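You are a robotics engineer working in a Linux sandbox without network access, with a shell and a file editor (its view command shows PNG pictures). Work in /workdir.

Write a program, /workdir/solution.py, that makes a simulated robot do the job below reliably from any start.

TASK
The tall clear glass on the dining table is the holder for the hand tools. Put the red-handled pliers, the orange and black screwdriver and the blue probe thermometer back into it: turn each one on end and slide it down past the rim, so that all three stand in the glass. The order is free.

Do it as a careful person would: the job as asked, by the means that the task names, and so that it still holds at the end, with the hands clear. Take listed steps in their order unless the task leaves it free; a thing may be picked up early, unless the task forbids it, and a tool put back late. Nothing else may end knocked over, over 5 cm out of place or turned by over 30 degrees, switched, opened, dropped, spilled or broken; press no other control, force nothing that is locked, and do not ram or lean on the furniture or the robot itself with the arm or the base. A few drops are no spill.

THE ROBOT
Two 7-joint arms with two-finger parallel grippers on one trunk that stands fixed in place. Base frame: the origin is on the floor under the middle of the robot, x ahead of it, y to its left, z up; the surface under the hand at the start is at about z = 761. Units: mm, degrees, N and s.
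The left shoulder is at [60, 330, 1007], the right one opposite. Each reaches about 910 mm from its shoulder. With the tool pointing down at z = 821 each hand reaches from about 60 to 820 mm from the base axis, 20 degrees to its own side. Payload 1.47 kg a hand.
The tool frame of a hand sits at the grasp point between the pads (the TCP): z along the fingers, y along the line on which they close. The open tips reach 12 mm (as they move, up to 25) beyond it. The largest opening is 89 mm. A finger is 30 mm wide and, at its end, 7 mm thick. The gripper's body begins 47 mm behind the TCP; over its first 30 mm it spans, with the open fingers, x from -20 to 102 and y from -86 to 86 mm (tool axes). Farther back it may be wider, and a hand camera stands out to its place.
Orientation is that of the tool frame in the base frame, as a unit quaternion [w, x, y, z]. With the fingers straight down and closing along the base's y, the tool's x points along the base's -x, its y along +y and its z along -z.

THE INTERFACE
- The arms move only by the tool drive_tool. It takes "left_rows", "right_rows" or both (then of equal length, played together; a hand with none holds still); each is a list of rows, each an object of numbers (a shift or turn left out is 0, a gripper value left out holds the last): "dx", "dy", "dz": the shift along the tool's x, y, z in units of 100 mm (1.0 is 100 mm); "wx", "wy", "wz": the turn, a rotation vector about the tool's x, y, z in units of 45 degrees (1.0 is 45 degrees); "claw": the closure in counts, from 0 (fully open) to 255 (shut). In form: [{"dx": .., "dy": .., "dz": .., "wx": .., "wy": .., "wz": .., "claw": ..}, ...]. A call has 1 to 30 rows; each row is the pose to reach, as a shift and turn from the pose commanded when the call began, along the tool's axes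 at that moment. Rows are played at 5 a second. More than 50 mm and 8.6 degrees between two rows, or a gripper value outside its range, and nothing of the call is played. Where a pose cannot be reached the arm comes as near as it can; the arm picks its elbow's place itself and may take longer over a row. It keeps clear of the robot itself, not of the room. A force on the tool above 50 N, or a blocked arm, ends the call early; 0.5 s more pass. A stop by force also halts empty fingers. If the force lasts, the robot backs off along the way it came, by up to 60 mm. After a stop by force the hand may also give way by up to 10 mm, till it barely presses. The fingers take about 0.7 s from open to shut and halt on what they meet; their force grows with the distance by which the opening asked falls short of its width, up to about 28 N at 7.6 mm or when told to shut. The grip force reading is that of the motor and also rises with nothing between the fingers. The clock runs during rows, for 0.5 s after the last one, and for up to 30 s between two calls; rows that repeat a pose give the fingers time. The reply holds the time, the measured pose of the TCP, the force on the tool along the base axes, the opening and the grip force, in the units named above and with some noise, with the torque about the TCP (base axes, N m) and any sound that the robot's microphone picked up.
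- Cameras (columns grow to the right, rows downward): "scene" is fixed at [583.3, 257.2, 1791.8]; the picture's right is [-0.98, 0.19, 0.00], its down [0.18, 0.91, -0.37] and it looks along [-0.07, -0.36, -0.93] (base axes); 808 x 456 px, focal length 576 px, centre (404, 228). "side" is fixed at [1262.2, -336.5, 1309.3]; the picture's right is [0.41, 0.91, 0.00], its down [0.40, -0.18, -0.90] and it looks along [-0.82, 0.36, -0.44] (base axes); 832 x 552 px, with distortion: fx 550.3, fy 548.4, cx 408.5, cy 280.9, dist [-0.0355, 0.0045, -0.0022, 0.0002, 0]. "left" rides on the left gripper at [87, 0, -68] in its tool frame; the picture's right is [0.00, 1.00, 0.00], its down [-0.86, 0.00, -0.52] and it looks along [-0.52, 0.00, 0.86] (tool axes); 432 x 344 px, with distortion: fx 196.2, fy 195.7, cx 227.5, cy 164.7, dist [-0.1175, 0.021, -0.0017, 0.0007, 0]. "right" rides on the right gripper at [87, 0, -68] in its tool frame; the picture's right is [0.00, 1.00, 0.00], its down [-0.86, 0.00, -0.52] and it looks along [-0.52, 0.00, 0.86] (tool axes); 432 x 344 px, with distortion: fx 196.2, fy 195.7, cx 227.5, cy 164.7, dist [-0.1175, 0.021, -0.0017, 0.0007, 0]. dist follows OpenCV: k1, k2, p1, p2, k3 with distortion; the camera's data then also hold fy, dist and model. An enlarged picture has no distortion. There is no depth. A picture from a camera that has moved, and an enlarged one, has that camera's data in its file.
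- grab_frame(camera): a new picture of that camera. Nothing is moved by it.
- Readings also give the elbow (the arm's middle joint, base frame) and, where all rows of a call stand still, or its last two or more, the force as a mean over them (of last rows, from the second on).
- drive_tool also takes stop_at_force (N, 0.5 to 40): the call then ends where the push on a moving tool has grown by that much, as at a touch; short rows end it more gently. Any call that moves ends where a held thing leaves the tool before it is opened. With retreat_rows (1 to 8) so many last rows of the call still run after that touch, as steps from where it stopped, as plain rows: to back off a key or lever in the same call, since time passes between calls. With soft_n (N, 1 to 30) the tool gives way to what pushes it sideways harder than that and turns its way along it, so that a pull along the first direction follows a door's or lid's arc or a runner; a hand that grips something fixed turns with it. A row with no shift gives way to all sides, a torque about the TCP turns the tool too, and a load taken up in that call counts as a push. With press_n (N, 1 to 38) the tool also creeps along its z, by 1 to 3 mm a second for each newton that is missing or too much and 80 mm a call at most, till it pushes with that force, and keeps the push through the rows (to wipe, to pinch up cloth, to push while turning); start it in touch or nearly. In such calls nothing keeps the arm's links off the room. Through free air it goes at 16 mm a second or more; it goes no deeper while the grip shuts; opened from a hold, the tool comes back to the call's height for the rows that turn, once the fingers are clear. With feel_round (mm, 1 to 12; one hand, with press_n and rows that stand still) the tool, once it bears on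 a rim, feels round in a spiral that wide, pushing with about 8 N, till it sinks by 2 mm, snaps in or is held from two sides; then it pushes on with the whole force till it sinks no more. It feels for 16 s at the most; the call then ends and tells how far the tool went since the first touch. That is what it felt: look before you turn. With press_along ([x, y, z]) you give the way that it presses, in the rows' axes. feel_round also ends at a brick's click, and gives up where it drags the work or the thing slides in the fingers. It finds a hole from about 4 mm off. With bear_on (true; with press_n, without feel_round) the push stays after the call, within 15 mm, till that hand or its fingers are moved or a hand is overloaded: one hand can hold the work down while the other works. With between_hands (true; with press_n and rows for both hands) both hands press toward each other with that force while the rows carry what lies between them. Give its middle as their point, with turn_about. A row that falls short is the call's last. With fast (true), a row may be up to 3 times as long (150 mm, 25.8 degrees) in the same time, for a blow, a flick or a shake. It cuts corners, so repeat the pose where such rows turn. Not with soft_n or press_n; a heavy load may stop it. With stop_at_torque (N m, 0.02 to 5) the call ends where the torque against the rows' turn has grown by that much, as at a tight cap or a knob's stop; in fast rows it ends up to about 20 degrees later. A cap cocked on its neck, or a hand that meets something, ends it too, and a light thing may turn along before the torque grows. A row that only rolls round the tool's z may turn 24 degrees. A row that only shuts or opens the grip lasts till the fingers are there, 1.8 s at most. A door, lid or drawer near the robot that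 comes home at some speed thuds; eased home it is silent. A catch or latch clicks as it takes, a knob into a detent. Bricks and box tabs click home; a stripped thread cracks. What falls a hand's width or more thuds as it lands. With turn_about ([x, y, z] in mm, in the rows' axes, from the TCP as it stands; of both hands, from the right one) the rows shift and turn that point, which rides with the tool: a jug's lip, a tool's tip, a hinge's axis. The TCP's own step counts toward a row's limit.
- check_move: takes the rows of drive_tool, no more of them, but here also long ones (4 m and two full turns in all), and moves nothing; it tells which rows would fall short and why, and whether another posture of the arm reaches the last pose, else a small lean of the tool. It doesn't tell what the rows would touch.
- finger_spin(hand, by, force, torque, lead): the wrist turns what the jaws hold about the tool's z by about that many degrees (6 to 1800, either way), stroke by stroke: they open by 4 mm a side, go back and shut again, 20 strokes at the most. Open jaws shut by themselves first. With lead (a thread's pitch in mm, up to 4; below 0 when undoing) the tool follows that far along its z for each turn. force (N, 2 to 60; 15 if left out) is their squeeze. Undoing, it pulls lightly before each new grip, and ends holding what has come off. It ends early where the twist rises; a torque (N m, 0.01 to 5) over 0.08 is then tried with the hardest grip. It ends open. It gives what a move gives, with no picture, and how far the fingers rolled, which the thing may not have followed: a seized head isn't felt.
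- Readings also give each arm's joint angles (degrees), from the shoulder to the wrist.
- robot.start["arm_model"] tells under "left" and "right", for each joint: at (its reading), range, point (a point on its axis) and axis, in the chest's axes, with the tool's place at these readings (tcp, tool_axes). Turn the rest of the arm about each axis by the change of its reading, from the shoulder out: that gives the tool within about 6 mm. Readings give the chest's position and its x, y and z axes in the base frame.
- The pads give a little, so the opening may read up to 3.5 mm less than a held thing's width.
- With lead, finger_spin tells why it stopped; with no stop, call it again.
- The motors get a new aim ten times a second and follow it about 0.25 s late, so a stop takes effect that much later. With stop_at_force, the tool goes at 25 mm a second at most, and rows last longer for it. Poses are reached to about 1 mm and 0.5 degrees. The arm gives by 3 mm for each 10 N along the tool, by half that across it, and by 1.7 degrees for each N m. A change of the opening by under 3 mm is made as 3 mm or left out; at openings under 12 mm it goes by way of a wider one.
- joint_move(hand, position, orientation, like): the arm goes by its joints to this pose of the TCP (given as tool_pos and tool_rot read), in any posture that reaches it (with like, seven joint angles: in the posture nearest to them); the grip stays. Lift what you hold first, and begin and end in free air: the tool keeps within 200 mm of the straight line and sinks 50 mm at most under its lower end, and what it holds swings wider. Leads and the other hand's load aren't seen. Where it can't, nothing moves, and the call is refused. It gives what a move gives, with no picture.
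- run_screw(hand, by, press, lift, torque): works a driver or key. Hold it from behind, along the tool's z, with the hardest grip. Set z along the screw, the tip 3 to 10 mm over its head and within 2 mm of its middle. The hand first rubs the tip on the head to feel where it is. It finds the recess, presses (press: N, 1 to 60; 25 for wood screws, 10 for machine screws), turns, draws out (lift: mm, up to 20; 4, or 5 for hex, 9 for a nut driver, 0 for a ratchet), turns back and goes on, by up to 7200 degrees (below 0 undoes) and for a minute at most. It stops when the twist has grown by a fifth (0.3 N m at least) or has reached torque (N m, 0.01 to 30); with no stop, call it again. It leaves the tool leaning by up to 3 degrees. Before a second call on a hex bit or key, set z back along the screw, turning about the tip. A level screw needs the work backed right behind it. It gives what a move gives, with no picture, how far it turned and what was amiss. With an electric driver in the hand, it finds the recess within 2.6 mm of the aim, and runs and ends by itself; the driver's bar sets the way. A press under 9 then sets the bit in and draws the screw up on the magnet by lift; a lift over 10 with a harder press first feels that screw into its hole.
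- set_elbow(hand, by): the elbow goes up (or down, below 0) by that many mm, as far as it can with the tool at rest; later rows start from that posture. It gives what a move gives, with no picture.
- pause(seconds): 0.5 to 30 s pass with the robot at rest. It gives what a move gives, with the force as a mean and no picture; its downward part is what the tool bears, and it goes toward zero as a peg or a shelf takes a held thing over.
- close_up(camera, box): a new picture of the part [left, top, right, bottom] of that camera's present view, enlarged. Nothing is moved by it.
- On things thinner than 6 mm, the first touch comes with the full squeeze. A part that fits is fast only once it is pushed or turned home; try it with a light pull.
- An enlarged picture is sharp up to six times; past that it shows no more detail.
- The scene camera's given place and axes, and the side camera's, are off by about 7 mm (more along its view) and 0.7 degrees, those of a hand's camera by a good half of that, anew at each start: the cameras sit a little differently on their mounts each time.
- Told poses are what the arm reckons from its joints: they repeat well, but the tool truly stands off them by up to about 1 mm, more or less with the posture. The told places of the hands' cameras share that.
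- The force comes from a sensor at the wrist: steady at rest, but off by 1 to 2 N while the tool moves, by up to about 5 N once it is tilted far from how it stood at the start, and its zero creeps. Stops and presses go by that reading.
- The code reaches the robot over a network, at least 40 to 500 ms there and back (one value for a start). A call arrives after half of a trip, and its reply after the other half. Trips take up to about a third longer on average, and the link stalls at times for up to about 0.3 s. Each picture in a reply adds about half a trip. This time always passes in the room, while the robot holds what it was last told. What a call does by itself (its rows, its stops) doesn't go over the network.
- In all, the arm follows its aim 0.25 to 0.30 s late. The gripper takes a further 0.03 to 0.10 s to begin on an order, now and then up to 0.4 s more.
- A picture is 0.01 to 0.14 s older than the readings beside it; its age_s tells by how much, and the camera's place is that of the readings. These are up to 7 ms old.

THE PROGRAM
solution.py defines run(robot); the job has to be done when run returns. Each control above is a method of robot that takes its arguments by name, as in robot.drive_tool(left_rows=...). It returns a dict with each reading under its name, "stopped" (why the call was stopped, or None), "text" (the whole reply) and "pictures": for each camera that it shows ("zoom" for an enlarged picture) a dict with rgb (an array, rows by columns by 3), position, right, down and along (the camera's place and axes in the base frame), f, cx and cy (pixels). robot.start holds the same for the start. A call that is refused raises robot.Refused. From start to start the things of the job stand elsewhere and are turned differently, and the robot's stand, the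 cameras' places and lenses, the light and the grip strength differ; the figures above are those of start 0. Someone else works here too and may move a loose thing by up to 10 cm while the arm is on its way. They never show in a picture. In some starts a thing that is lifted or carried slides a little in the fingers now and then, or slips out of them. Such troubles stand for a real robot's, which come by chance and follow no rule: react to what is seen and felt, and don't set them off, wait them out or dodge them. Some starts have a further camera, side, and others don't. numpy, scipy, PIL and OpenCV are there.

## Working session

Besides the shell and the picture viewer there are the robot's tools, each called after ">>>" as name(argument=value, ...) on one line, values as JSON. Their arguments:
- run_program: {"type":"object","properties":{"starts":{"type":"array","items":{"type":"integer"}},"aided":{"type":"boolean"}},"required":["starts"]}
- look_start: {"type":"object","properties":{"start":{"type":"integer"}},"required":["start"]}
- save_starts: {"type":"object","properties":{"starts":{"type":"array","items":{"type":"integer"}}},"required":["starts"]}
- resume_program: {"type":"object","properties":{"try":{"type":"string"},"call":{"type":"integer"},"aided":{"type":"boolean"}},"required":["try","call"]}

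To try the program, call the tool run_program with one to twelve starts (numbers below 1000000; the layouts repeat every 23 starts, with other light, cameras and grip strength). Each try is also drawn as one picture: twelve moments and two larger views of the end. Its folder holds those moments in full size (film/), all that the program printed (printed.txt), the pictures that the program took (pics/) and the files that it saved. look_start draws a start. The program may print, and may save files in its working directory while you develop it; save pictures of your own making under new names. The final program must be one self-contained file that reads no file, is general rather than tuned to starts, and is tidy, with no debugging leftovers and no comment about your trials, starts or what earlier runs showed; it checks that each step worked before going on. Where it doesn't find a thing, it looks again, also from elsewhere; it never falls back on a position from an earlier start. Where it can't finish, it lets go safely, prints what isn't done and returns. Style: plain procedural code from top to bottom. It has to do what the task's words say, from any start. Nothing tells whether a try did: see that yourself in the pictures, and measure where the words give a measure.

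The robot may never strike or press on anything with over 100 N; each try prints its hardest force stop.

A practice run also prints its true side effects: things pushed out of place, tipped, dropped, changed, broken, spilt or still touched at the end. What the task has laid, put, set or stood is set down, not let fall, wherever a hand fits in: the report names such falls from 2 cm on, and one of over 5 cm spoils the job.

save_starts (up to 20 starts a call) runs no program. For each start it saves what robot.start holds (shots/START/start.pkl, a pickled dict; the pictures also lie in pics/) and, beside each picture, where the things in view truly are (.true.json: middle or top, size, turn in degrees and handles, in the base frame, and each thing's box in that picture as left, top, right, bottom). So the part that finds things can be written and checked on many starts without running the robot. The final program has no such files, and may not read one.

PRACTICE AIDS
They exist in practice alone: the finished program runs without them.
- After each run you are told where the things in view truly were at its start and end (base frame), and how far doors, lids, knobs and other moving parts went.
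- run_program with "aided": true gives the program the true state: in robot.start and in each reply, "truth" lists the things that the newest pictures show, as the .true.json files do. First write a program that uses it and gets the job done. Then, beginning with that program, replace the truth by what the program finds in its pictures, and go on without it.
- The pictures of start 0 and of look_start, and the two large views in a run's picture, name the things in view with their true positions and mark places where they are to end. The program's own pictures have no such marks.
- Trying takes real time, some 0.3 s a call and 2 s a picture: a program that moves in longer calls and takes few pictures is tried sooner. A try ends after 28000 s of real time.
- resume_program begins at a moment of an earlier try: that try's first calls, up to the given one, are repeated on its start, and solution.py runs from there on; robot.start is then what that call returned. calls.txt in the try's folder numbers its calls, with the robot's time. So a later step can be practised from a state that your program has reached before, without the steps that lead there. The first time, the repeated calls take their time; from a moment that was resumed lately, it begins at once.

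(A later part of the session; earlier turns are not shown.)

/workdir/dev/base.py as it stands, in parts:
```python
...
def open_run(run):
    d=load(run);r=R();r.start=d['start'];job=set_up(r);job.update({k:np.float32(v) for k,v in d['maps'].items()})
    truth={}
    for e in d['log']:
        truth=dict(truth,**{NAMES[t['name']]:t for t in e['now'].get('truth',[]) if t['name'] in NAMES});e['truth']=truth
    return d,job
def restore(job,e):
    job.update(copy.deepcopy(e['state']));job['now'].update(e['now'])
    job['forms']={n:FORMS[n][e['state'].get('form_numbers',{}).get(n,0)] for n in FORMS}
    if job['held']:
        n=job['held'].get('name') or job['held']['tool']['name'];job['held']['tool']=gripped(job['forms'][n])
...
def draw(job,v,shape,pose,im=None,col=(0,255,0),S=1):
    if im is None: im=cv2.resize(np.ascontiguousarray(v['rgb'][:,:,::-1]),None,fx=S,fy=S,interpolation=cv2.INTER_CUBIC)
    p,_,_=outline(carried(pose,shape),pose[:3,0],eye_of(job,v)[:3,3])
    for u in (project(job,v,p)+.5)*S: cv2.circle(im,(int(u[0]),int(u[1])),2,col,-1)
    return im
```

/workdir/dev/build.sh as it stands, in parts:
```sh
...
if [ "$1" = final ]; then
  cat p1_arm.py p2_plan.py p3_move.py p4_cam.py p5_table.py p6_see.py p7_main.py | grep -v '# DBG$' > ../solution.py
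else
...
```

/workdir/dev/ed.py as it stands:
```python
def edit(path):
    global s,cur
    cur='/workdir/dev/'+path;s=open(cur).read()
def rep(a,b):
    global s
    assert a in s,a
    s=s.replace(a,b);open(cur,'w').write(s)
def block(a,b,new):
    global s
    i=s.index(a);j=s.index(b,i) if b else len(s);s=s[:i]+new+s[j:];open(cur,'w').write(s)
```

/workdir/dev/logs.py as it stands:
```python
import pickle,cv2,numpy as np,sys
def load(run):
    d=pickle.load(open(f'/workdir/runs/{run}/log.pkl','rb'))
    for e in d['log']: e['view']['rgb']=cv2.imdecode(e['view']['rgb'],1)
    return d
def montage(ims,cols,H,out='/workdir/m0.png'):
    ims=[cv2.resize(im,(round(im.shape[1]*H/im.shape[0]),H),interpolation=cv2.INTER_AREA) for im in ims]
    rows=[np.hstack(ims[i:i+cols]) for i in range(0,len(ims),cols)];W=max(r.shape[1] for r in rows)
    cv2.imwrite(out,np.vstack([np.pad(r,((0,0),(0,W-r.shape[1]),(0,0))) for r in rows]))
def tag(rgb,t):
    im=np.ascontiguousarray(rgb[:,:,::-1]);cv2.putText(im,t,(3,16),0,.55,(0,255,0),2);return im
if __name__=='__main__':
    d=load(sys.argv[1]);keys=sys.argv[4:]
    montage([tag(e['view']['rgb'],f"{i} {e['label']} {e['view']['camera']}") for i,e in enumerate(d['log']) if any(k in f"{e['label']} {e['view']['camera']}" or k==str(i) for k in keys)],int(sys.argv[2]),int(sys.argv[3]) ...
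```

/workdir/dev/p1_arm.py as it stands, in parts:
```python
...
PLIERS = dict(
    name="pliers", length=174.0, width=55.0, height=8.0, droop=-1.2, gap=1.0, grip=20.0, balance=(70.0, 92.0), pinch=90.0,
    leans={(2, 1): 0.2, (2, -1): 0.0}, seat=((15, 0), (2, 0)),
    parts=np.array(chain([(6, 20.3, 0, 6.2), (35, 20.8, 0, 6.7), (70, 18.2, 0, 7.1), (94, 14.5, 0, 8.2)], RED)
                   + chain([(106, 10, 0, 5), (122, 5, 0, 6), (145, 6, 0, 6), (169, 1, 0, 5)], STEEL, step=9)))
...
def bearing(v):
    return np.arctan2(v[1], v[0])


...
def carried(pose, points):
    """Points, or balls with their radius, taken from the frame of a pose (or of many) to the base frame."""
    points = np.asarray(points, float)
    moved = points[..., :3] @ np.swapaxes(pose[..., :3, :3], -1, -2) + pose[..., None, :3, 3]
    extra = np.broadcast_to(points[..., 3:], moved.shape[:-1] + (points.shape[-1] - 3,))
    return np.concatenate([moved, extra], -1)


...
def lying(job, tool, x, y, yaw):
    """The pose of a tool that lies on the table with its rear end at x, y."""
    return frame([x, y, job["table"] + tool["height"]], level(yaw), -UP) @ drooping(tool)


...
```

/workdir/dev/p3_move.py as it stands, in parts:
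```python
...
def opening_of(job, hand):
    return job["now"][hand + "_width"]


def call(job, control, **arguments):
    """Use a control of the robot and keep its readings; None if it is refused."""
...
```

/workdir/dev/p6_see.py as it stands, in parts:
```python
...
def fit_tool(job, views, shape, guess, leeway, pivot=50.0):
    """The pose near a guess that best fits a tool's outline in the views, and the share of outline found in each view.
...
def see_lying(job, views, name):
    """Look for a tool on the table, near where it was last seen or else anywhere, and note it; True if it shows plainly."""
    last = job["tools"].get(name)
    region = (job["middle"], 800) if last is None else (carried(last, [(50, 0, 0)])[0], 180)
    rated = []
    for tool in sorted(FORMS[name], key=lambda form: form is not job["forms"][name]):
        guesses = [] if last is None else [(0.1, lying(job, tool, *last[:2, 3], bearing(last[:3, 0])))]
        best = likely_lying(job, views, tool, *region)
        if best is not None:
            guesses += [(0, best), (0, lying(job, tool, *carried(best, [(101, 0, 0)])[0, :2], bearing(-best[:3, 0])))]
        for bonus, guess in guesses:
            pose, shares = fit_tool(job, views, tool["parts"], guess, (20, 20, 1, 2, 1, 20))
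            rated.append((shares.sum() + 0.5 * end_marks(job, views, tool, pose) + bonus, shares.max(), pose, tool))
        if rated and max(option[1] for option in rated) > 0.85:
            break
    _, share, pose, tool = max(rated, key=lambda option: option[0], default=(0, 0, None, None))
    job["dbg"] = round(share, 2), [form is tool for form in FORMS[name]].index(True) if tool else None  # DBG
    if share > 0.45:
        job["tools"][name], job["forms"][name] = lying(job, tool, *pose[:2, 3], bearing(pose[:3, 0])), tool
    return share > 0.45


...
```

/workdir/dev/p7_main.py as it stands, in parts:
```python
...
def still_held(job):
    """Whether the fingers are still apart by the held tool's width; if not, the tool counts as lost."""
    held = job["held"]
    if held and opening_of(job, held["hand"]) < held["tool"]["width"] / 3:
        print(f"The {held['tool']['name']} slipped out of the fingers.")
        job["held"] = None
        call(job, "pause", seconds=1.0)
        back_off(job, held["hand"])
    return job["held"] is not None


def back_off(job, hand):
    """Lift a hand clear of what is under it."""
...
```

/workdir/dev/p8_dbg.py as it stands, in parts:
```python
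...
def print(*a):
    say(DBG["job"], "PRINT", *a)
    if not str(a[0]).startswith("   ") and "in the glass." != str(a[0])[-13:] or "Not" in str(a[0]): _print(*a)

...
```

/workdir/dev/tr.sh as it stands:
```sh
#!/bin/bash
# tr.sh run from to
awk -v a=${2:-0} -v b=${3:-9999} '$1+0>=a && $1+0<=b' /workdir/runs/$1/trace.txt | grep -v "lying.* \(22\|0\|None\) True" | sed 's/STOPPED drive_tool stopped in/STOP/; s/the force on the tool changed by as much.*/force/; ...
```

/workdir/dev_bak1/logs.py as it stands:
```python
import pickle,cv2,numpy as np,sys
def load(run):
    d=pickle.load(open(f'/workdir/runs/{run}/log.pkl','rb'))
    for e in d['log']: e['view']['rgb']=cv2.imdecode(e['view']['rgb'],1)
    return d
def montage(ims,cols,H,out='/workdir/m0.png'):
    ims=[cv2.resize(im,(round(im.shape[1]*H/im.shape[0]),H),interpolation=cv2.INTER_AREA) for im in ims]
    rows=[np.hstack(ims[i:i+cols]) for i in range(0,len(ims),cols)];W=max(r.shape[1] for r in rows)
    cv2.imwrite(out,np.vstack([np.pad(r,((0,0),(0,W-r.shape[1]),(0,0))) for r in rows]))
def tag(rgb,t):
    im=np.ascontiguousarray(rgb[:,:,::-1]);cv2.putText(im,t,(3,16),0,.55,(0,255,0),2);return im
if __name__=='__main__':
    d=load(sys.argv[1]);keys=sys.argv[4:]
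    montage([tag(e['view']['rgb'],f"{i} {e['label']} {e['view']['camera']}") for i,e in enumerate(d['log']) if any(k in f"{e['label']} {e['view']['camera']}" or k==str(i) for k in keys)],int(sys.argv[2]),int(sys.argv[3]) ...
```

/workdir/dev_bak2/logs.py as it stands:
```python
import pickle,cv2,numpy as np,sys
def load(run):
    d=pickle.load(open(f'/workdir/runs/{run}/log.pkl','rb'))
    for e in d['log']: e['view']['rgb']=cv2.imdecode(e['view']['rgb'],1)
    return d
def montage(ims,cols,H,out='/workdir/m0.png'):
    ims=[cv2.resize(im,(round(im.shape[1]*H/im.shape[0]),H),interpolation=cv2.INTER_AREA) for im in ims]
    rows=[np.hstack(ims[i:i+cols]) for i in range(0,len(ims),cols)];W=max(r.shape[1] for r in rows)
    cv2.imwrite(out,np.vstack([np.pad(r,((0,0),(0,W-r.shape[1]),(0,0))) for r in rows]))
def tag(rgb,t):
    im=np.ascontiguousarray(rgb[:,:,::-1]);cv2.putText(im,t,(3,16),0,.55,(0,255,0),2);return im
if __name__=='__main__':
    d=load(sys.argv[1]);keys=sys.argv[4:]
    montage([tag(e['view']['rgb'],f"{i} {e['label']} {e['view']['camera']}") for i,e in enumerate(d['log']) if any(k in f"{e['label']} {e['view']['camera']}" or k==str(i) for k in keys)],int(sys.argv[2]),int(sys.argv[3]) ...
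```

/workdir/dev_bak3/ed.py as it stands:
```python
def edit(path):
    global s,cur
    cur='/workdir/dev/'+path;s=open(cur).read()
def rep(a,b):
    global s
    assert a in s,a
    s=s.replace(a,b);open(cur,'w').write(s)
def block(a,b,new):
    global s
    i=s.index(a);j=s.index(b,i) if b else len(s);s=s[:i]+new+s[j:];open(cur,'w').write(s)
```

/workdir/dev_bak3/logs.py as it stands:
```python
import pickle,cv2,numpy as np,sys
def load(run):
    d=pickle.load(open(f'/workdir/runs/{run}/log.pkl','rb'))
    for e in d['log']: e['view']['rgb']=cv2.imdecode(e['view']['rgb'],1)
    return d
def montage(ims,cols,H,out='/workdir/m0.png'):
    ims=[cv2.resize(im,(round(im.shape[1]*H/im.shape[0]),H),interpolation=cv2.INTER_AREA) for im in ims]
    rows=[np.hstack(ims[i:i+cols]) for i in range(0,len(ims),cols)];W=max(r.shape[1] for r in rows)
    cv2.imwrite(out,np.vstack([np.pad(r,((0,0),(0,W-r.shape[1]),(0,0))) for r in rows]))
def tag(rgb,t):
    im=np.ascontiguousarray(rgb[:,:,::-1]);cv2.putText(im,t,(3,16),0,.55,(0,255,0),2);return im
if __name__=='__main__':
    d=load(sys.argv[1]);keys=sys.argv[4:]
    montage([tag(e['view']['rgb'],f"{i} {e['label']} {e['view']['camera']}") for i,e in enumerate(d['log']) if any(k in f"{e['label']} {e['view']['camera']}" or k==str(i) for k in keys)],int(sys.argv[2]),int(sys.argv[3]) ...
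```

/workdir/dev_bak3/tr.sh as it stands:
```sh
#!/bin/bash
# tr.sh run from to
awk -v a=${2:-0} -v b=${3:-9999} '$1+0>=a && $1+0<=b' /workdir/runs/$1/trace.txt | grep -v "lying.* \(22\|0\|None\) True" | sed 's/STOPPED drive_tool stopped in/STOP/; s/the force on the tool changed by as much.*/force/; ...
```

>>> run_program(starts=[115,116,117,118,119,120,121,122,123,124,125,126])

```text
start 115: the program ran to its end; ended at 281 s after 243 calls; force stops 0; side effects: none; picture: runs/016_start115/film.png
truly, at the start (base frame, mm): probe thermometer middle [680.0, 81.0, 769.0], turned 128.0 degrees; pint glass middle [581.0, 38.0, 836.0], turned 141.0 degrees; pliers middle [425.0, -144.0, 769.0], turned 169.0 degrees; cross screwdriver middle [810.0, 41.0, 776.0], turned -42.0 degrees
truly, at the end (base frame, mm): probe thermometer middle [566.0, 36.0, 876.0], turned 73.0 degrees; pint glass middle [581.0, 38.0, 836.0], turned 141.0 degrees; pliers middle [580.0, 50.0, 856.0], turned -45.0 degrees; cross screwdriver middle [583.0, 38.0, 868.0], turned 174.0 degrees; probe thermometer button middle [554.0, 29.0, 967.0], slid to -0.0 (shut 0.0, open 3.0)
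truly, parts that move: probe thermometer button slides from 0 (shut) to 3 (open) mm: -0 at the start, -0 to -0 on the way, -0 at the end
robot time 280 s, real 600 s, 131 pictures

start 116: the program ran to its end; ended at 308 s after 280 calls; force stops 0; side effects: none; picture: runs/016_start116/film.png
truly, at the start (base frame, mm): probe thermometer middle [630.0, 153.0, 769.0], turned 50.0 degrees; pint glass middle [739.0, 39.0, 836.0], turned -125.0 degrees; pliers middle [449.0, -74.0, 769.0], turned -124.0 degrees; cross screwdriver middle [681.0, 104.0, 776.0], turned 45.0 degrees
truly, at the end (base frame, mm): probe thermometer middle [722.0, 29.0, 877.0], turned 143.0 degrees; pint glass middle [739.0, 39.0, 836.0], turned -125.0 degrees; pliers middle [731.0, 47.0, 856.0], turned 0.0 degrees; cross screwdriver middle [740.0, 41.0, 869.0], turned -137.0 degrees; probe thermometer button middle [716.0, 21.0, 969.0], slid to -0.0 (shut 0.0, open 3.0); kitchen roll middle [998.0, -273.0, 878.0], turned 45.0 degrees
truly, parts that move: probe thermometer button slides from 0 (shut) to 3 (open) mm: -0 at the start, -0 to -0 on the way, -0 at the end
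The pliers slipped out of the fingers.
The pliers slipped out of the fingers.
joint_move was refused: it found no way there; nothing moved
robot time 308 s, real 704 s, 137 pictures

start 117: the program ran to its end; ended at 216 s after 178 calls; force stops 0; side effects: none; picture: runs/016_start117/film.png
truly, at the start (base frame, mm): probe thermometer middle [655.0, 184.0, 769.0], turned 85.0 degrees; pint glass middle [692.0, -20.0, 836.0], turned 167.0 degrees; pliers middle [565.0, -80.0, 769.0], turned -25.0 degrees; cross screwdriver middle [784.0, 30.0, 776.0], turned -51.0 degrees
truly, at the end (base frame, mm): probe thermometer middle [676.0, -20.0, 876.0], turned 73.0 degrees; pint glass middle [692.0, -20.0, 836.0], turned 167.0 degrees; pliers middle [694.0, -8.0, 856.0], turned -63.0 degrees; cross screwdriver middle [693.0, -20.0, 868.0], turned 166.0 degrees; probe thermometer button middle [662.0, -30.0, 967.0], slid to -0.0 (shut 0.0, open 3.0)
truly, parts that move: probe thermometer button slides from 0 (shut) to 3 (open) mm: -0 at the start, -0 to -0 on the way, -0 at the end
robot time 214 s, real 439 s, 91 pictures

start 118: the program ran to its end; ended at 246 s after 180 calls; force stops 0; side effects: none; picture: runs/016_start118/film.png
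truly, at the start (base frame, mm): probe thermometer middle [487.0, 9.0, 769.0], turned 84.0 degrees; pint glass middle [663.0, -75.0, 836.0], turned -132.0 degrees; pliers middle [404.0, -209.0, 769.0], turned -163.0 degrees; cross screwdriver middle [716.0, 194.0, 776.0], turned 60.0 degrees
truly, at the end (base frame, mm): probe thermometer middle [655.0, -68.0, 876.0], turned 169.0 degrees; pint glass middle [663.0, -75.0, 836.0], turned -132.0 degrees; pliers middle [666.0, -63.0, 856.0], turned -58.0 degrees; cross screwdriver middle [664.0, -77.0, 869.0], turned 132.0 degrees; probe thermometer button middle [660.0, -65.0, 968.0], slid to -0.0 (shut 0.0, open 3.0)
truly, parts that move: probe thermometer button slides from 0 (shut) to 3 (open) mm: -0 at the start, -0 to -0 on the way, -0 at the end
robot time 244 s, real 490 s, 90 pictures

start 119: the program ran to its end; ended at 297 s after 229 calls; force stops 0; side effects: none; picture: runs/016_start119/film.png
truly, at the start (base frame, mm): probe thermometer middle [519.0, -98.0, 769.0], turned -4.0 degrees; pint glass middle [817.0, -36.0, 836.0], turned 146.0 degrees; pliers middle [362.0, -244.0, 769.0], turned -151.0 degrees; cross screwdriver middle [803.0, 245.0, 776.0], turned 7.0 degrees; probe thermometer button middle [428.0, -91.0, 779.0], slid to -0.0 (shut 0.0, open 3.0)
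truly, at the end (base frame, mm): probe thermometer middle [806.0, -37.0, 876.0], turned 138.0 degrees; pint glass middle [817.0, -36.0, 836.0], turned 146.0 degrees; pliers middle [815.0, -25.0, 856.0], turned -44.0 degrees; cross screwdriver middle [819.0, -36.0, 869.0], turned -172.0 degrees; probe thermometer button middle [807.0, -46.0, 968.0], slid to -0.0 (shut 0.0, open 3.0)
truly, parts that move: probe thermometer button slides from 0 (shut) to 3 (open) mm: -0 at the start, -0 to -0 on the way, -0 at the end
robot time 295 s, real 645 s, 117 pictures

start 120: the program ran to its end; ended at 362 s after 268 calls; force stops 0; side effects: none; picture: runs/016_start120/film.png
truly, at the start (base frame, mm): probe thermometer middle [528.0, -20.0, 769.0], turned 56.0 degrees; pint glass middle [779.0, -75.0, 836.0], turned -107.0 degrees; pliers middle [362.0, -160.0, 769.0], turned 126.0 degrees; cross screwdriver middle [744.0, 189.0, 776.0], turned 34.0 degrees; probe thermometer button middle [477.0, -96.0, 779.0], slid to -0.0 (shut 0.0, open 3.0)
truly, at the end (base frame, mm): probe thermometer middle [761.0, -77.0, 874.0], turned 84.0 degrees; pint glass middle [775.0, -76.0, 836.0], turned -104.0 degrees; pliers middle [777.0, -64.0, 856.0], turned -57.0 degrees; cross screwdriver middle [775.0, -73.0, 869.0], turned -174.0 degrees; probe thermometer button middle [749.0, -97.0, 963.0], slid to -0.0 (shut 0.0, open 3.0)
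truly, parts that move: probe thermometer button slides from 0 (shut) to 3 (open) mm: -0 at the start, -0 to -0 on the way, -0 at the end
The pliers slipped out of the fingers.
robot time 360 s, real 703 s, 122 pictures

start 121: the program ran to its end; ended at 279 s after 253 calls; force stops 0; side effects: none; picture: runs/016_start121/film.png
truly, at the start (base frame, mm): probe thermometer middle [585.0, 205.0, 769.0], turned -142.0 degrees; pint glass middle [799.0, -13.0, 836.0], turned 90.0 degrees; pliers middle [340.0, -142.0, 769.0], turned -179.0 degrees; cross screwdriver middle [782.0, 387.0, 776.0], turned -41.0 degrees
truly, at the end (base frame, mm): probe thermometer middle [779.0, -13.0, 877.0], turned 78.0 degrees; pint glass middle [799.0, -13.0, 836.0], turned 90.0 degrees; pliers middle [796.0, -1.0, 856.0], turned -30.0 degrees; cross screwdriver middle [801.0, -11.0, 869.0], turned -180.0 degrees; probe thermometer button middle [766.0, -23.0, 967.0], slid to -0.0 (shut 0.0, open 3.0); kitchen roll middle [998.0, -202.0, 878.0], turned 45.0 degrees
truly, parts that move: probe thermometer button slides from 0 (shut) to 3 (open) mm: -0 at the start, -0 to -0 on the way, -0 at the end
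The screwdriver slipped out of the fingers.
robot time 278 s, real 608 s, 126 pictures

start 122: the program ran to its end; ended at 575 s after 353 calls; force stops 0; side effects: none; picture: runs/016_start122/film.png
truly, at the start (base frame, mm): probe thermometer middle [503.0, -32.0, 769.0], turned -138.0 degrees; pint glass middle [923.0, -207.0, 836.0], turned -10.0 degrees; pliers middle [362.0, -197.0, 769.0], turned -49.0 degrees; cross screwdriver middle [801.0, -15.0, 776.0], turned -147.0 degrees
truly, at the end (base frame, mm): probe thermometer middle [908.0, -204.0, 877.0], turned -135.0 degrees; pint glass middle [923.0, -207.0, 836.0], turned -10.0 degrees; pliers middle [920.0, -195.0, 856.0], turned -35.0 degrees; cross screwdriver middle [927.0, -204.0, 868.0], turned 148.0 degrees; probe thermometer button middle [902.0, -199.0, 969.0], slid to -0.0 (shut 0.0, open 3.0); kitchen roll middle [1034.0, -309.0, 878.0], turned 45.0 degrees; kitchen roll holder middle [1041.0, -312.0, 930.0], turned 45.0 degrees
truly, parts that move: probe thermometer button slides from 0 (shut) to 3 (open) mm: -0 at the start, -0 to -0 on the way, -0 at the end
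The pliers slipped out of the fingers.
robot time 571 s, real 1200 s, 181 pictures

start 123: the program ran to its end; ended at 327 s after 265 calls; force stops 0; side effects: none; picture: runs/016_start123/film.png
truly, at the start (base frame, mm): probe thermometer middle [600.0, 89.0, 769.0], turned 125.0 degrees; pint glass middle [701.0, -68.0, 836.0], turned 37.0 degrees; pliers middle [448.0, -95.0, 769.0], turned 75.0 degrees; cross screwdriver middle [752.0, 234.0, 776.0], turned 52.0 degrees
truly, at the end (base frame, mm): probe thermometer middle [685.0, -75.0, 877.0], turned 117.0 degrees; pint glass middle [701.0, -68.0, 836.0], turned 37.0 degrees; pliers middle [694.0, -61.0, 856.0], turned -13.0 degrees; cross screwdriver middle [703.0, -67.0, 869.0], turned -148.0 degrees; probe thermometer button middle [679.0, -87.0, 968.0], slid to -0.0 (shut 0.0, open 3.0)
truly, parts that move: probe thermometer button slides from 0 (shut) to 3 (open) mm: -0 at the start, -0 to -0 on the way, -0 at the end
robot time 325 s, real 712 s, 137 pictures

start 124: the program ran to its end; ended at 313 s after 273 calls; force stops 0; side effects: none; picture: runs/016_start124/film.png
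truly, at the start (base frame, mm): probe thermometer middle [485.0, -35.0, 769.0], turned 117.0 degrees; pint glass middle [787.0, -39.0, 836.0], turned 107.0 degrees; pliers middle [417.0, -199.0, 769.0], turned -150.0 degrees; cross screwdriver middle [753.0, 139.0, 776.0], turned 10.0 degrees
truly, at the end (base frame, mm): probe thermometer middle [770.0, -44.0, 877.0], turned 110.0 degrees; pint glass middle [787.0, -39.0, 836.0], turned 107.0 degrees; pliers middle [784.0, -27.0, 856.0], turned -40.0 degrees; cross screwdriver middle [788.0, -36.0, 869.0], turned -166.0 degrees; probe thermometer button middle [765.0, -49.0, 969.0], slid to -0.0 (shut 0.0, open 3.0); kitchen roll middle [998.0, -344.0, 878.0], turned 45.0 degrees
truly, parts that move: probe thermometer button slides from 0 (shut) to 3 (open) mm: -0 at the start, -0 to -0 on the way, -0 at the end
The screwdriver slipped out of the fingers.
The thermometer slipped out of the fingers.
robot time 312 s, real 676 s, 136 pictures

start 125: the program ran to its end; ended at 525 s after 313 calls; force stops 0; side effects: none; picture: runs/016_start125/film.png
truly, at the start (base frame, mm): probe thermometer middle [654.0, 144.0, 769.0], turned -147.0 degrees; pint glass middle [927.0, -148.0, 836.0], turned -129.0 degrees; pliers middle [527.0, -172.0, 769.0], turned 125.0 degrees; cross screwdriver middle [670.0, 19.0, 776.0], turned -149.0 degrees
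truly, at the end (base frame, mm): probe thermometer middle [914.0, -154.0, 874.0], turned 102.0 degrees; pint glass middle [927.0, -148.0, 836.0], turned -129.0 degrees; pliers middle [928.0, -136.0, 856.0], turned -63.0 degrees; cross screwdriver middle [936.0, -149.0, 866.0], turned 165.0 degrees; probe thermometer button middle [909.0, -174.0, 964.0], slid to -0.0 (shut 0.0, open 3.0); kitchen roll middle [998.0, -344.0, 878.0], turned 45.0 degrees; kitchen roll holder middle [1006.0, -348.0, 930.0], turned 45.0 degrees
truly, parts that move: probe thermometer button slides from 0 (shut) to 3 (open) mm: -0 at the start, -0 to -0 on the way, -0 at the end
robot time 520 s, real 1072 s, 166 pictures

start 126: the program ran to its end; ended at 267 s after 231 calls; force stops 0; side effects: none; picture: runs/016_start126/film.png
truly, at the start (base frame, mm): probe thermometer middle [306.0, 363.0, 769.0], turned 111.0 degrees; pint glass middle [448.0, 303.0, 836.0], turned 20.0 degrees; pliers middle [339.0, 112.0, 769.0], turned -136.0 degrees; cross screwdriver middle [344.0, 693.0, 776.0], turned -125.0 degrees
truly, at the end (base frame, mm): probe thermometer middle [440.0, 285.0, 877.0], turned 131.0 degrees; pint glass middle [449.0, 303.0, 836.0], turned 18.0 degrees; pliers middle [438.0, 307.0, 855.0], turned -5.0 degrees; cross screwdriver middle [450.0, 305.0, 869.0], turned -119.0 degrees; probe thermometer button middle [439.0, 271.0, 968.0], slid to -0.0 (shut 0.0, open 3.0)
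truly, parts that move: probe thermometer button slides from 0 (shut) to 3 (open) mm: -0 at the start, -0 to -0 on the way, -0 at the end
robot time 267 s, real 565 s, 112 pictures
```

```bash
cd /workdir; cat > dev/ev.sh <<'E'
#!/bin/bash
# ev.sh run : only the unusual events
grep "PLAN\|drag\|STOP\|SHORT\|CHECK\|No \|no \|stuck\|NOT\|False\|entry\|refused\|slipped\|laid\|glass not\|glass search\|Trace\|glided\|down at" /workdir/runs/$1/trace.txt | sed 's/np.float64//; s/; the commanded.*//; s/STOPPED drive_tool stopped in/STOP/; s/the force on the tool changed by as much.*/force/; s/PRINT *//; s/tip moved.*//' | cut -c1-${W:-120}
E
chmod +x dev/ev.sh; for s in 122 125 120; do echo == $s; dev/ev.sh 016_start$s; done
```

```text
== 122
  21.1 [8] PLAN pliers right (2, -1) 1.5 direct
  57.8 [12] STOP row 6 (right hand): the held thing left the tool
  71.3 [15] The pliers slipped out of the fingers.
  76.2 [21] NOT STANDING pliers [  0 -10   4] [ 0  0 18]
  76.2 [21] PLAN pliers right (2, 1) 1.8 direct
 128.4 [33] entry 0 [11. -1.  3. -0.] back 0.0 lowest 8.0 crowding 0.08
 155.3 [42] down at 6.7 lowest 6.0
 163.3 [48] PLAN screwdriver right (50.0, -40, 0) 4.0 detour
 220.9 [63] STOP row 12 (right hand): force
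 220.9 [63] laid screwdriver gap -4.0
 226.3 [68] PLAN screwdriver right (20, 1) 0.5 direct
 254.4 [76] PLAN screwdriver right (10, -1) 1.4 direct
 291.2 [83] no entry
 318.4 [91] laid screwdriver gap -1.1
 323.2 [96] PLAN screwdriver right (20, 1) 0.9 direct
 371.1 [108] entry 10 [  9.  -5. -18.  10.] back 0.0 lowest 0.0 crowding 1.48
 401.3 [117] STOP row 12 (right hand): force
 401.3 [117] down at 0.4 lowest 0.0
 409.5 [123] PLAN thermometer right (10, -1) 1.0 direct
 451.5 [136] entry 0 [-22.  -1. -16.  13.] back 0.0 lowest 0.0 crowding 1.08
 477.7 [145] STOP row 3 (right hand): force
 477.7 [145] down at 28.0 lowest 0.0
 490.5 [151] entry 0 [-22.   0. -19.  -2.] back 0.0 lowest 0.0 crowding 1.4
 516.2 [160] STOP row 5 (right hand): force
 516.2 [160] down at 25.9 lowest 0.0
 532.1 [166] entry 10 [-12.   6. -16.  -0.] back 0.0 lowest 0.0 crowding 6.17
 562.2 [175] STOP row 11 (right hand): force
 562.2 [175] down at 0.8 lowest 0.0
== 125
  20.0 [8] PLAN pliers right (2, -1) 1.0 direct
  74.2 [21] entry 0 [11. -1.  3. -0.] back 0.0 lowest 5.0 crowding 0.08
 105.1 [30] down at 4.2 lowest 5.0
 113.7 [36] PLAN screwdriver left (50.0, -15, 0) 2.6 detour
 172.2 [51] STOP row 12 (left hand): force
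 172.2 [51] laid screwdriver gap -2.5
 176.7 [56] PLAN screwdriver right (10, -1) 0.9 direct
 219.3 [69] entry 0 [ 10.   9. -16. -12.] back 0.0 lowest 0.0 crowding 3.17
 249.7 [78] no entry
 278.0 [86] laid screwdriver gap -1.1
 282.9 [91] PLAN screwdriver right (20, 1) 0.5 direct
 328.7 [103] entry 10 [ -9.   1. -11.   2.] back 0.0 lowest 0.0 crowding 0.91
 359.2 [112] STOP row 12 (right hand): force
 359.2 [112] down at 0.9 lowest 0.0
 367.6 [118] PLAN thermometer left (55.0, 1, 0) 2.8 detour
 431.9 [133] STOP row 13 (left hand): force
 431.9 [133] laid thermometer gap -0.7
 436.9 [138] PLAN thermometer right (10, -1) 0.9 direct
 480.4 [151] entry 0 [-17.  -1. -17.  15.] back 0.0 lowest 0.0 crowding 0.1
 511.4 [160] STOP row 12 (right hand): force
 511.4 [160] down at 0.5 lowest 0.0
== 120
  24.2 [8] PLAN pliers left (2, -1) 0.5 direct
  50.4 [16] PLAN pliers right (2, -1) 0.9 direct
  73.9 [24] PLAN pliers left (2, -1) 0.9 direct
  98.7 [32] PLAN pliers right (2, 1) 1.0 direct
 129.9 [36] STOP row 5 (right hand): the held thing left the tool
 129.9 [36] The pliers slipped out of the fingers.
 134.9 [41] NOT STANDING pliers [ 8 17  0] [0 0]
 134.9 [41] PLAN pliers left (2, 1) 1.0 direct
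 182.1 [53] entry 0 [11. -1.  3. -0.] back 0.0 lowest 8.0 crowding 0.08
 203.5 [62] down at 6.1 lowest 7.0
 211.2 [68] PLAN screwdriver right (20, 1) 0.4 direct
 253.6 [80] entry -10 [ 10.   8. -16. -14.] back 0.0 lowest 0.0 crowding 2.48
 277.0 [89] STOP row 11 (right hand): force
 277.0 [89] down at -0.7 lowest 0.0
 284.2 [95] PLAN thermometer left (20, 1) 0.6 direct
 330.6 [107] entry 0 [-19.   0. -16.   9.] back 0.0 lowest 0.0 crowding 0.03
 353.1 [116] STOP row 12 (left hand): force
 353.1 [116] down at 0.1 lowest 0.0
```

```bash
cd /workdir; W=130 dev/tr.sh 016_start120 0 130 | grep -v "^.*stands"; awk '$1>=24 && $1<=100' runs/016_start120/trace.txt | grep lying | cut -c1-100; echo; W=150 dev/tr.sh 016_start122 55 72;  awk '$1>=220 && $1<=292' runs/016_start122/trace.txt | cut -c1-140
```

```text
  24.2 [5] lying pliers first True (0.94, 0) [ 405.1 -234. ] 126.1 
  24.2 [5] lying screwdriver first True (0.87, 0) [658.  130.2] 33.8 
  24.2 [5] lying thermometer first True (0.9, 0) [ 466.1 -110.3] 55.9 
  24.2 [8] glass [777.  -76.9] [62 65 70] table 761.2 middle [ 585.8 -175.2  761.2]
  24.2 [8] PLAN pliers left (2, -1) 0.5 direct
  39.5 [9] lying pliers 42 True (0.92, 0) [ 405.4 -235.5] 125.7 
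  50.4 [16] PLAN pliers right (2, -1) 0.9 direct
  63.1 [17] lying pliers 42 True (0.93, 0) [ 405.9 -236.1] 125.9 
  73.9 [24] PLAN pliers left (2, -1) 0.9 direct
  88.0 [25] lying pliers 42 True (0.92, 0) [ 405.4 -235.6] 125.6 
  98.7 [32] PLAN pliers right (2, 1) 1.0 direct
 115.3 [33] lying pliers 42 True (0.9, 0) [ 404.8 -233.5] 125.9 
 128.3 [36] shut 55.2 for 55.0
 129.9 [36] STOP row 5 (right hand): the held thing left the tool; the commanded pose is now the measured one
 129.9 [36] The pliers slipped out of the fingers.
  24.2 [5] lying pliers first True (0.94, 0) [ 405.1 -234. ] 126.1 
  24.2 [5] lying screwdriver first True (0.87, 0) [658.  130.2] 33.8 
  24.2 [5] lying thermometer first True (0.9, 0) [ 466.1 -110.3] 55.9 
  39.5 [9] lying pliers 42 True (0.92, 0) [ 405.4 -235.5] 125.7 
  43.3 [10] lying pliers 22 True (0.92, 0) [ 405.6 -236. ] 125.7 
  46.0 [11] lying pliers 0 True (0.81, 0) [ 412.1 -244. ] 125.7 
  63.1 [17] lying pliers 42 True (0.93, 0) [ 405.9 -236.1] 125.9 
  66.8 [18] lying pliers 22 True (0.93, 0) [ 406.7 -236.9] 125.8 
  69.5 [19] lying pliers 0 True (0.79, 0) [ 412.6 -244.8] 125.9 
  88.0 [25] lying pliers 42 True (0.92, 0) [ 405.4 -235.6] 125.6 
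  91.8 [26] lying pliers 22 True (0.9, 0) [ 405.7 -235.9] 125.6 
  94.4 [27] lying pliers 0 True (0.82, 0) [ 412.1 -244. ] 125.8 

  55.9 [12] shut 55.0 for 55.0
  57.8 [12] STOP row 6 (right hand): the held thing left the tool; the commanded pose is now the measured one
  57.8 [15] held pliers True [56 65 79] w 19.5 tip moved [ 1.2  3.2 49.1] turn [-1.6 -1.2  1.1] 
  71.3 [15] The pliers slipped out of the fingers.
 220.9 [63] PRINT    STOPPED drive_tool stopped in row 12 (right hand): the force on the tool changed by as much as was asked; the commanded
 220.9 [63] laid screwdriver gap -4.0
 226.3 [68] stands pliers [4 2 0] [75 95]
 226.3 [68] PLAN screwdriver right (20, 1) 0.5 direct
 244.9 [69] lying screwdriver 42 True (0.98, 0) [ 678.6 -147.3] -119.0 
 249.6 [70] lying screwdriver 22 True (0.92, 0) [ 741.9 -197.9] -111.9 
 254.4 [76] stands pliers [4 2 0] [75 18 92]
 254.4 [76] PLAN screwdriver right (10, -1) 1.4 direct
 273.4 [77] lying screwdriver 42 True (0.87, 0) [ 742.6 -198.8] -111.4 
 277.9 [78] lying screwdriver 22 True (0.85, 0) [ 742.6 -198.8] -111.5 
 281.1 [79] lying screwdriver 0 True (0.84, 0) [ 742.6 -198.5] -111.3 
 285.8 [80] lying screwdriver None True (0.77, 0) [ 742.2 -198.4] -111.4 
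 288.6 [80] shut 30.1 for 32.0
 291.2 [83] held screwdriver True [80 46  0] w 29.4 tip moved [-65.5  -0.  140. ] turn [ -1.5 -48.2  -0.8] 
 291.2 [83] no entry
```

```bash
cd /workdir/dev; cat > /tmp/t.py <<'E'
exec(open('/workdir/dev/base.py').read())
d,job=open_run('016_start120');L=d['log'];ims=[]
for i in (9,10):
    e=L[i];restore(job,e);v=e['view'];before=job['tools']['pliers']
    see_lying(job,[v],'pliers');print(job['dbg'],before[:2,3],job['tools']['pliers'][:2,3])
    im=draw(job,v,PLIERS['parts'],before,S=2);ims.append(draw(job,v,PLIERS['parts'],job['tools']['pliers'],im,(255,0,0),S=2))
    for guess in (before,):
        p,s=fit_tool(job,[v],PLIERS['parts'],guess,(20,20,1,2,1,20));print(' from last',p[:2,3],s)
        p,s=fit_tool(job,[v],PLIERS['parts'],guess,(2,2,1,2,1,2));print(' tight',p[:2,3],s)
cv2.imwrite('/workdir/m0.png',np.hstack(ims))
E
python3 /tmp/t.py
```

```text
(np.float64(0.92), 0) [ 405.44 -235.49] [ 405.64 -235.97]
 from last [ 405.64 -235.98] [0.92]
 tight [ 405.44 -235.67] [0.92]
(np.float64(0.81), 0) [ 405.64 -235.97] [ 412.15 -244.02]
 from last [ 412.15 -244.03] [0.81]
 tight [ 406.03 -235.74] [0.88]
```

View /workdir/m0.png

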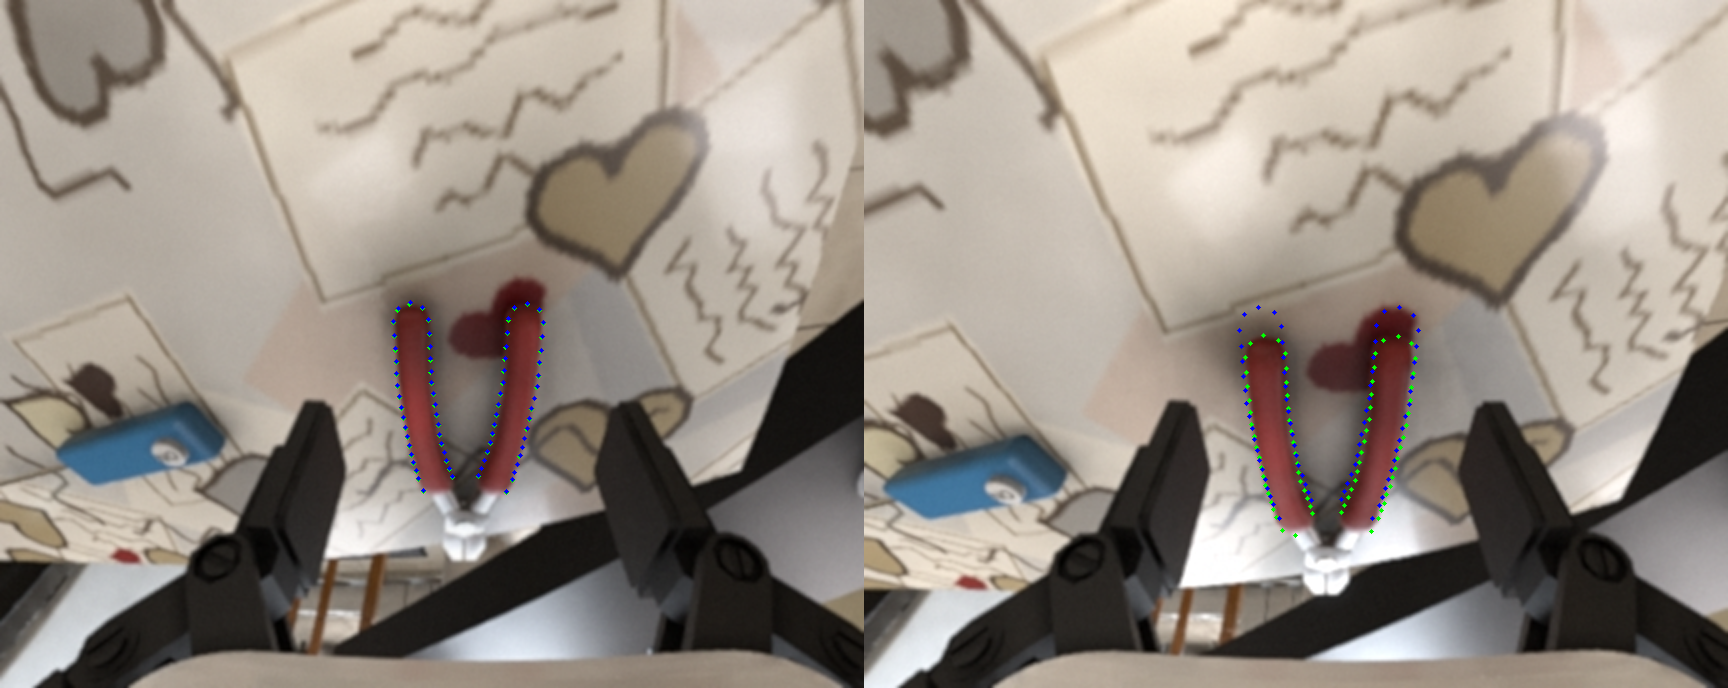

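```bash
cd /workdir/dev; cat > /tmp/e.py <<'E'
exec(open('/workdir/dev/ed.py').read())
edit('p6_see.py')
rep('''        guesses = [] if last is None else [(0.1, lying(job, tool, *last[:2, 3], bearing(last[:3, 0])))]
''','''        guesses = [] if last is None else [(0.1, off, lying(job, tool, *last[:2, 3], bearing(last[:3, 0]))) for off in (2, 20)]
''')
rep('''            guesses += [(0, best), (0, lying(job, tool, *carried(best, [(101, 0, 0)])[0, :2], bearing(-best[:3, 0])))]
        for bonus, guess in guesses:
            pose, shares = fit_tool(job, views, tool["parts"], guess, (20, 20, 1, 2, 1, 20))
''','''            guesses += [(0, 20, best), (0, 20, lying(job, tool, *carried(best, [(101, 0, 0)])[0, :2], bearing(-best[:3, 0])))]
        for bonus, off, guess in guesses:
            pose, shares = fit_tool(job, views, tool["parts"], guess, (off, off, 1, 2, 1, off))
''')
edit('p7_main.py')
rep('''    if held and opening_of(job, held["hand"]) < held["tool"]["width"] / 3:
        print(f"The {held['tool']['name']} slipped out of the fingers.")
        job["held"] = None
        call(job, "pause", seconds=1.0)
        back_off(job, held["hand"])
''','''    if held and (job["now"].get("stopped") or opening_of(job, held["hand"]) < held["tool"]["width"] - 5):
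        call(job, "pause", seconds=1.0)
    if held and opening_of(job, held["hand"]) < held["tool"]["width"] / 3:
        print(f"The {held['tool']['name']} slipped out of the fingers.")
        job["held"] = None
        back_off(job, held["hand"])
''')
E
python3 /tmp/e.py; cd ..; awk '$1>=400' runs/016_start122/trace.txt | grep "stands\|entry\|down at\|glass\|held" | cut -c1-120 | head -32; cat dev/mm.py | head -20
```

```text
 401.3 [117] down at 0.4 lowest 0.0
 409.5 [123] stands pliers [2 1 0] [71 47 91]
 409.5 [123] stands screwdriver [-21   9   1] [84 60 86]
 440.7 [130] held thermometer True [87 15  0] w 32.0 tip moved [3.6 0.5 0.9] turn [-0.2  0.9  0. ] 
 451.5 [133] held thermometer True [91 72 45] w 32.0 tip moved [-3.4 -1.4 -2.7] turn [-1.3 -0.4 -0.2] 
 451.5 [136] stands pliers [3 1 0] [71  0 90]
 451.5 [136] stands screwdriver [-20   8   1] [82  0 85]
 451.5 [136] entry 0 [-22.  -1. -16.  13.] back 0.0 lowest 0.0 crowding 1.08
 460.3 [139] held thermometer True [93 68 56] w 32.0 tip moved [-1.5  0.7  1.2] turn [-1.1 -0.7  0.3] 
 460.3 [139] glass [35 42 20] [ 918.2 -208.1]
 465.8 [142] held thermometer True [92 65 50] w 32.0 tip moved [ 0.2 -1.4  0.4] turn [-0.1  0.  -0.3] 
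 465.8 [142] glass [47 39 41] [ 918.2 -208.1]
 471.5 [145] held thermometer True [90 67 48] w 32.0 tip moved [ 0.1  1.3 -0.2] turn [-0.4  0.1  0.2] 
 471.5 [145] glass [45 43 56] [ 918.2 -208.1]
 477.7 [145] down at 28.0 lowest 0.0
 490.5 [148] held thermometer True [93 70 48] w 32.0 tip moved [ 1.7 -1.2 -0.2] turn [ 0.1  0.1 -0.3] 
 490.5 [151] stands pliers [3 2 0] [69  6 92]
 490.5 [151] stands screwdriver [-20   8   1] [82  0 83]
 490.5 [151] entry 0 [-22.   0. -19.  -2.] back 0.0 lowest 0.0 crowding 1.4
 498.8 [154] held thermometer True [89 66 56] w 32.0 tip moved [-2.1  2.  -0. ] turn [-0.5 -0.4  0.5] 
 498.8 [154] glass [36 42 38] [ 918.3 -208. ]
 504.2 [157] held thermometer True [86 66 56] w 32.0 tip moved [ 0.2 -1.  -0.4] turn [-0.3  0.3 -0.3] 
 504.2 [157] glass [40 44 46] [ 918.3 -208. ]
 509.8 [160] held thermometer True [95 66 53] w 32.0 tip moved [ 0.1 -0.3  0.3] turn [ 0.2  0.  -0. ] 
 509.8 [160] glass [43 42 58] [ 918.3 -208. ]
 516.2 [160] down at 25.9 lowest 0.0
 532.1 [163] held thermometer True [91 79 41] w 32.0 tip moved [ 0.9 -0.4 -0.3] turn [-0.   0.2 -0.1] 
 532.1 [166] stands pliers [5 1 2] [70 16 85]
 532.1 [166] stands screwdriver [-20   8   1] [81  0 83]
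 532.1 [166] entry 10 [-12.   6. -16.  -0.] back 0.0 lowest 0.0 crowding 6.17
 540.5 [169] held thermometer True [90 70 50] w 32.0 tip moved [-0.4  1.9 -0.5] turn [-0.6  0.1  0.6] 
 540.5 [169] glass [28 36 48] [ 918.4 -208.3]
import sys;sys.path.insert(0,'/workdir/dev')
from logs import *
d=load(sys.argv[1])
montage([tag(d['log'][i]['view']['rgb'],f"{i} {d['log'][i]['view']['camera']}") for i in map(int,sys.argv[4:])],int(sys.argv[2]),int(sys.argv[3]))
```

```bash
cd /workdir; python3 dev/mm.py 016_start122 4 400 142 143 144 148 172 173 174 179; awk '$1>=560' runs/016_start122/trace.txt | cut -c1-100
```

```text
 562.2 [175] PRINT    STOPPED drive_tool stopped in row 11 (right hand): the force on the tool chang
 562.2 [175] down at 0.8 lowest 0.0
 571.0 [181] stands pliers [5 0 2] [43 64 75]
 571.0 [181] stands screwdriver [-22   7   0] [51 35 47]
 571.0 [181] stands thermometer [-17  -1   0] [63 94 92]
 571.0 [181] PRINT The pliers: in the glass.
 571.0 [181] PRINT The screwdriver: in the glass.
 571.0 [181] PRINT The thermometer: in the glass.
```

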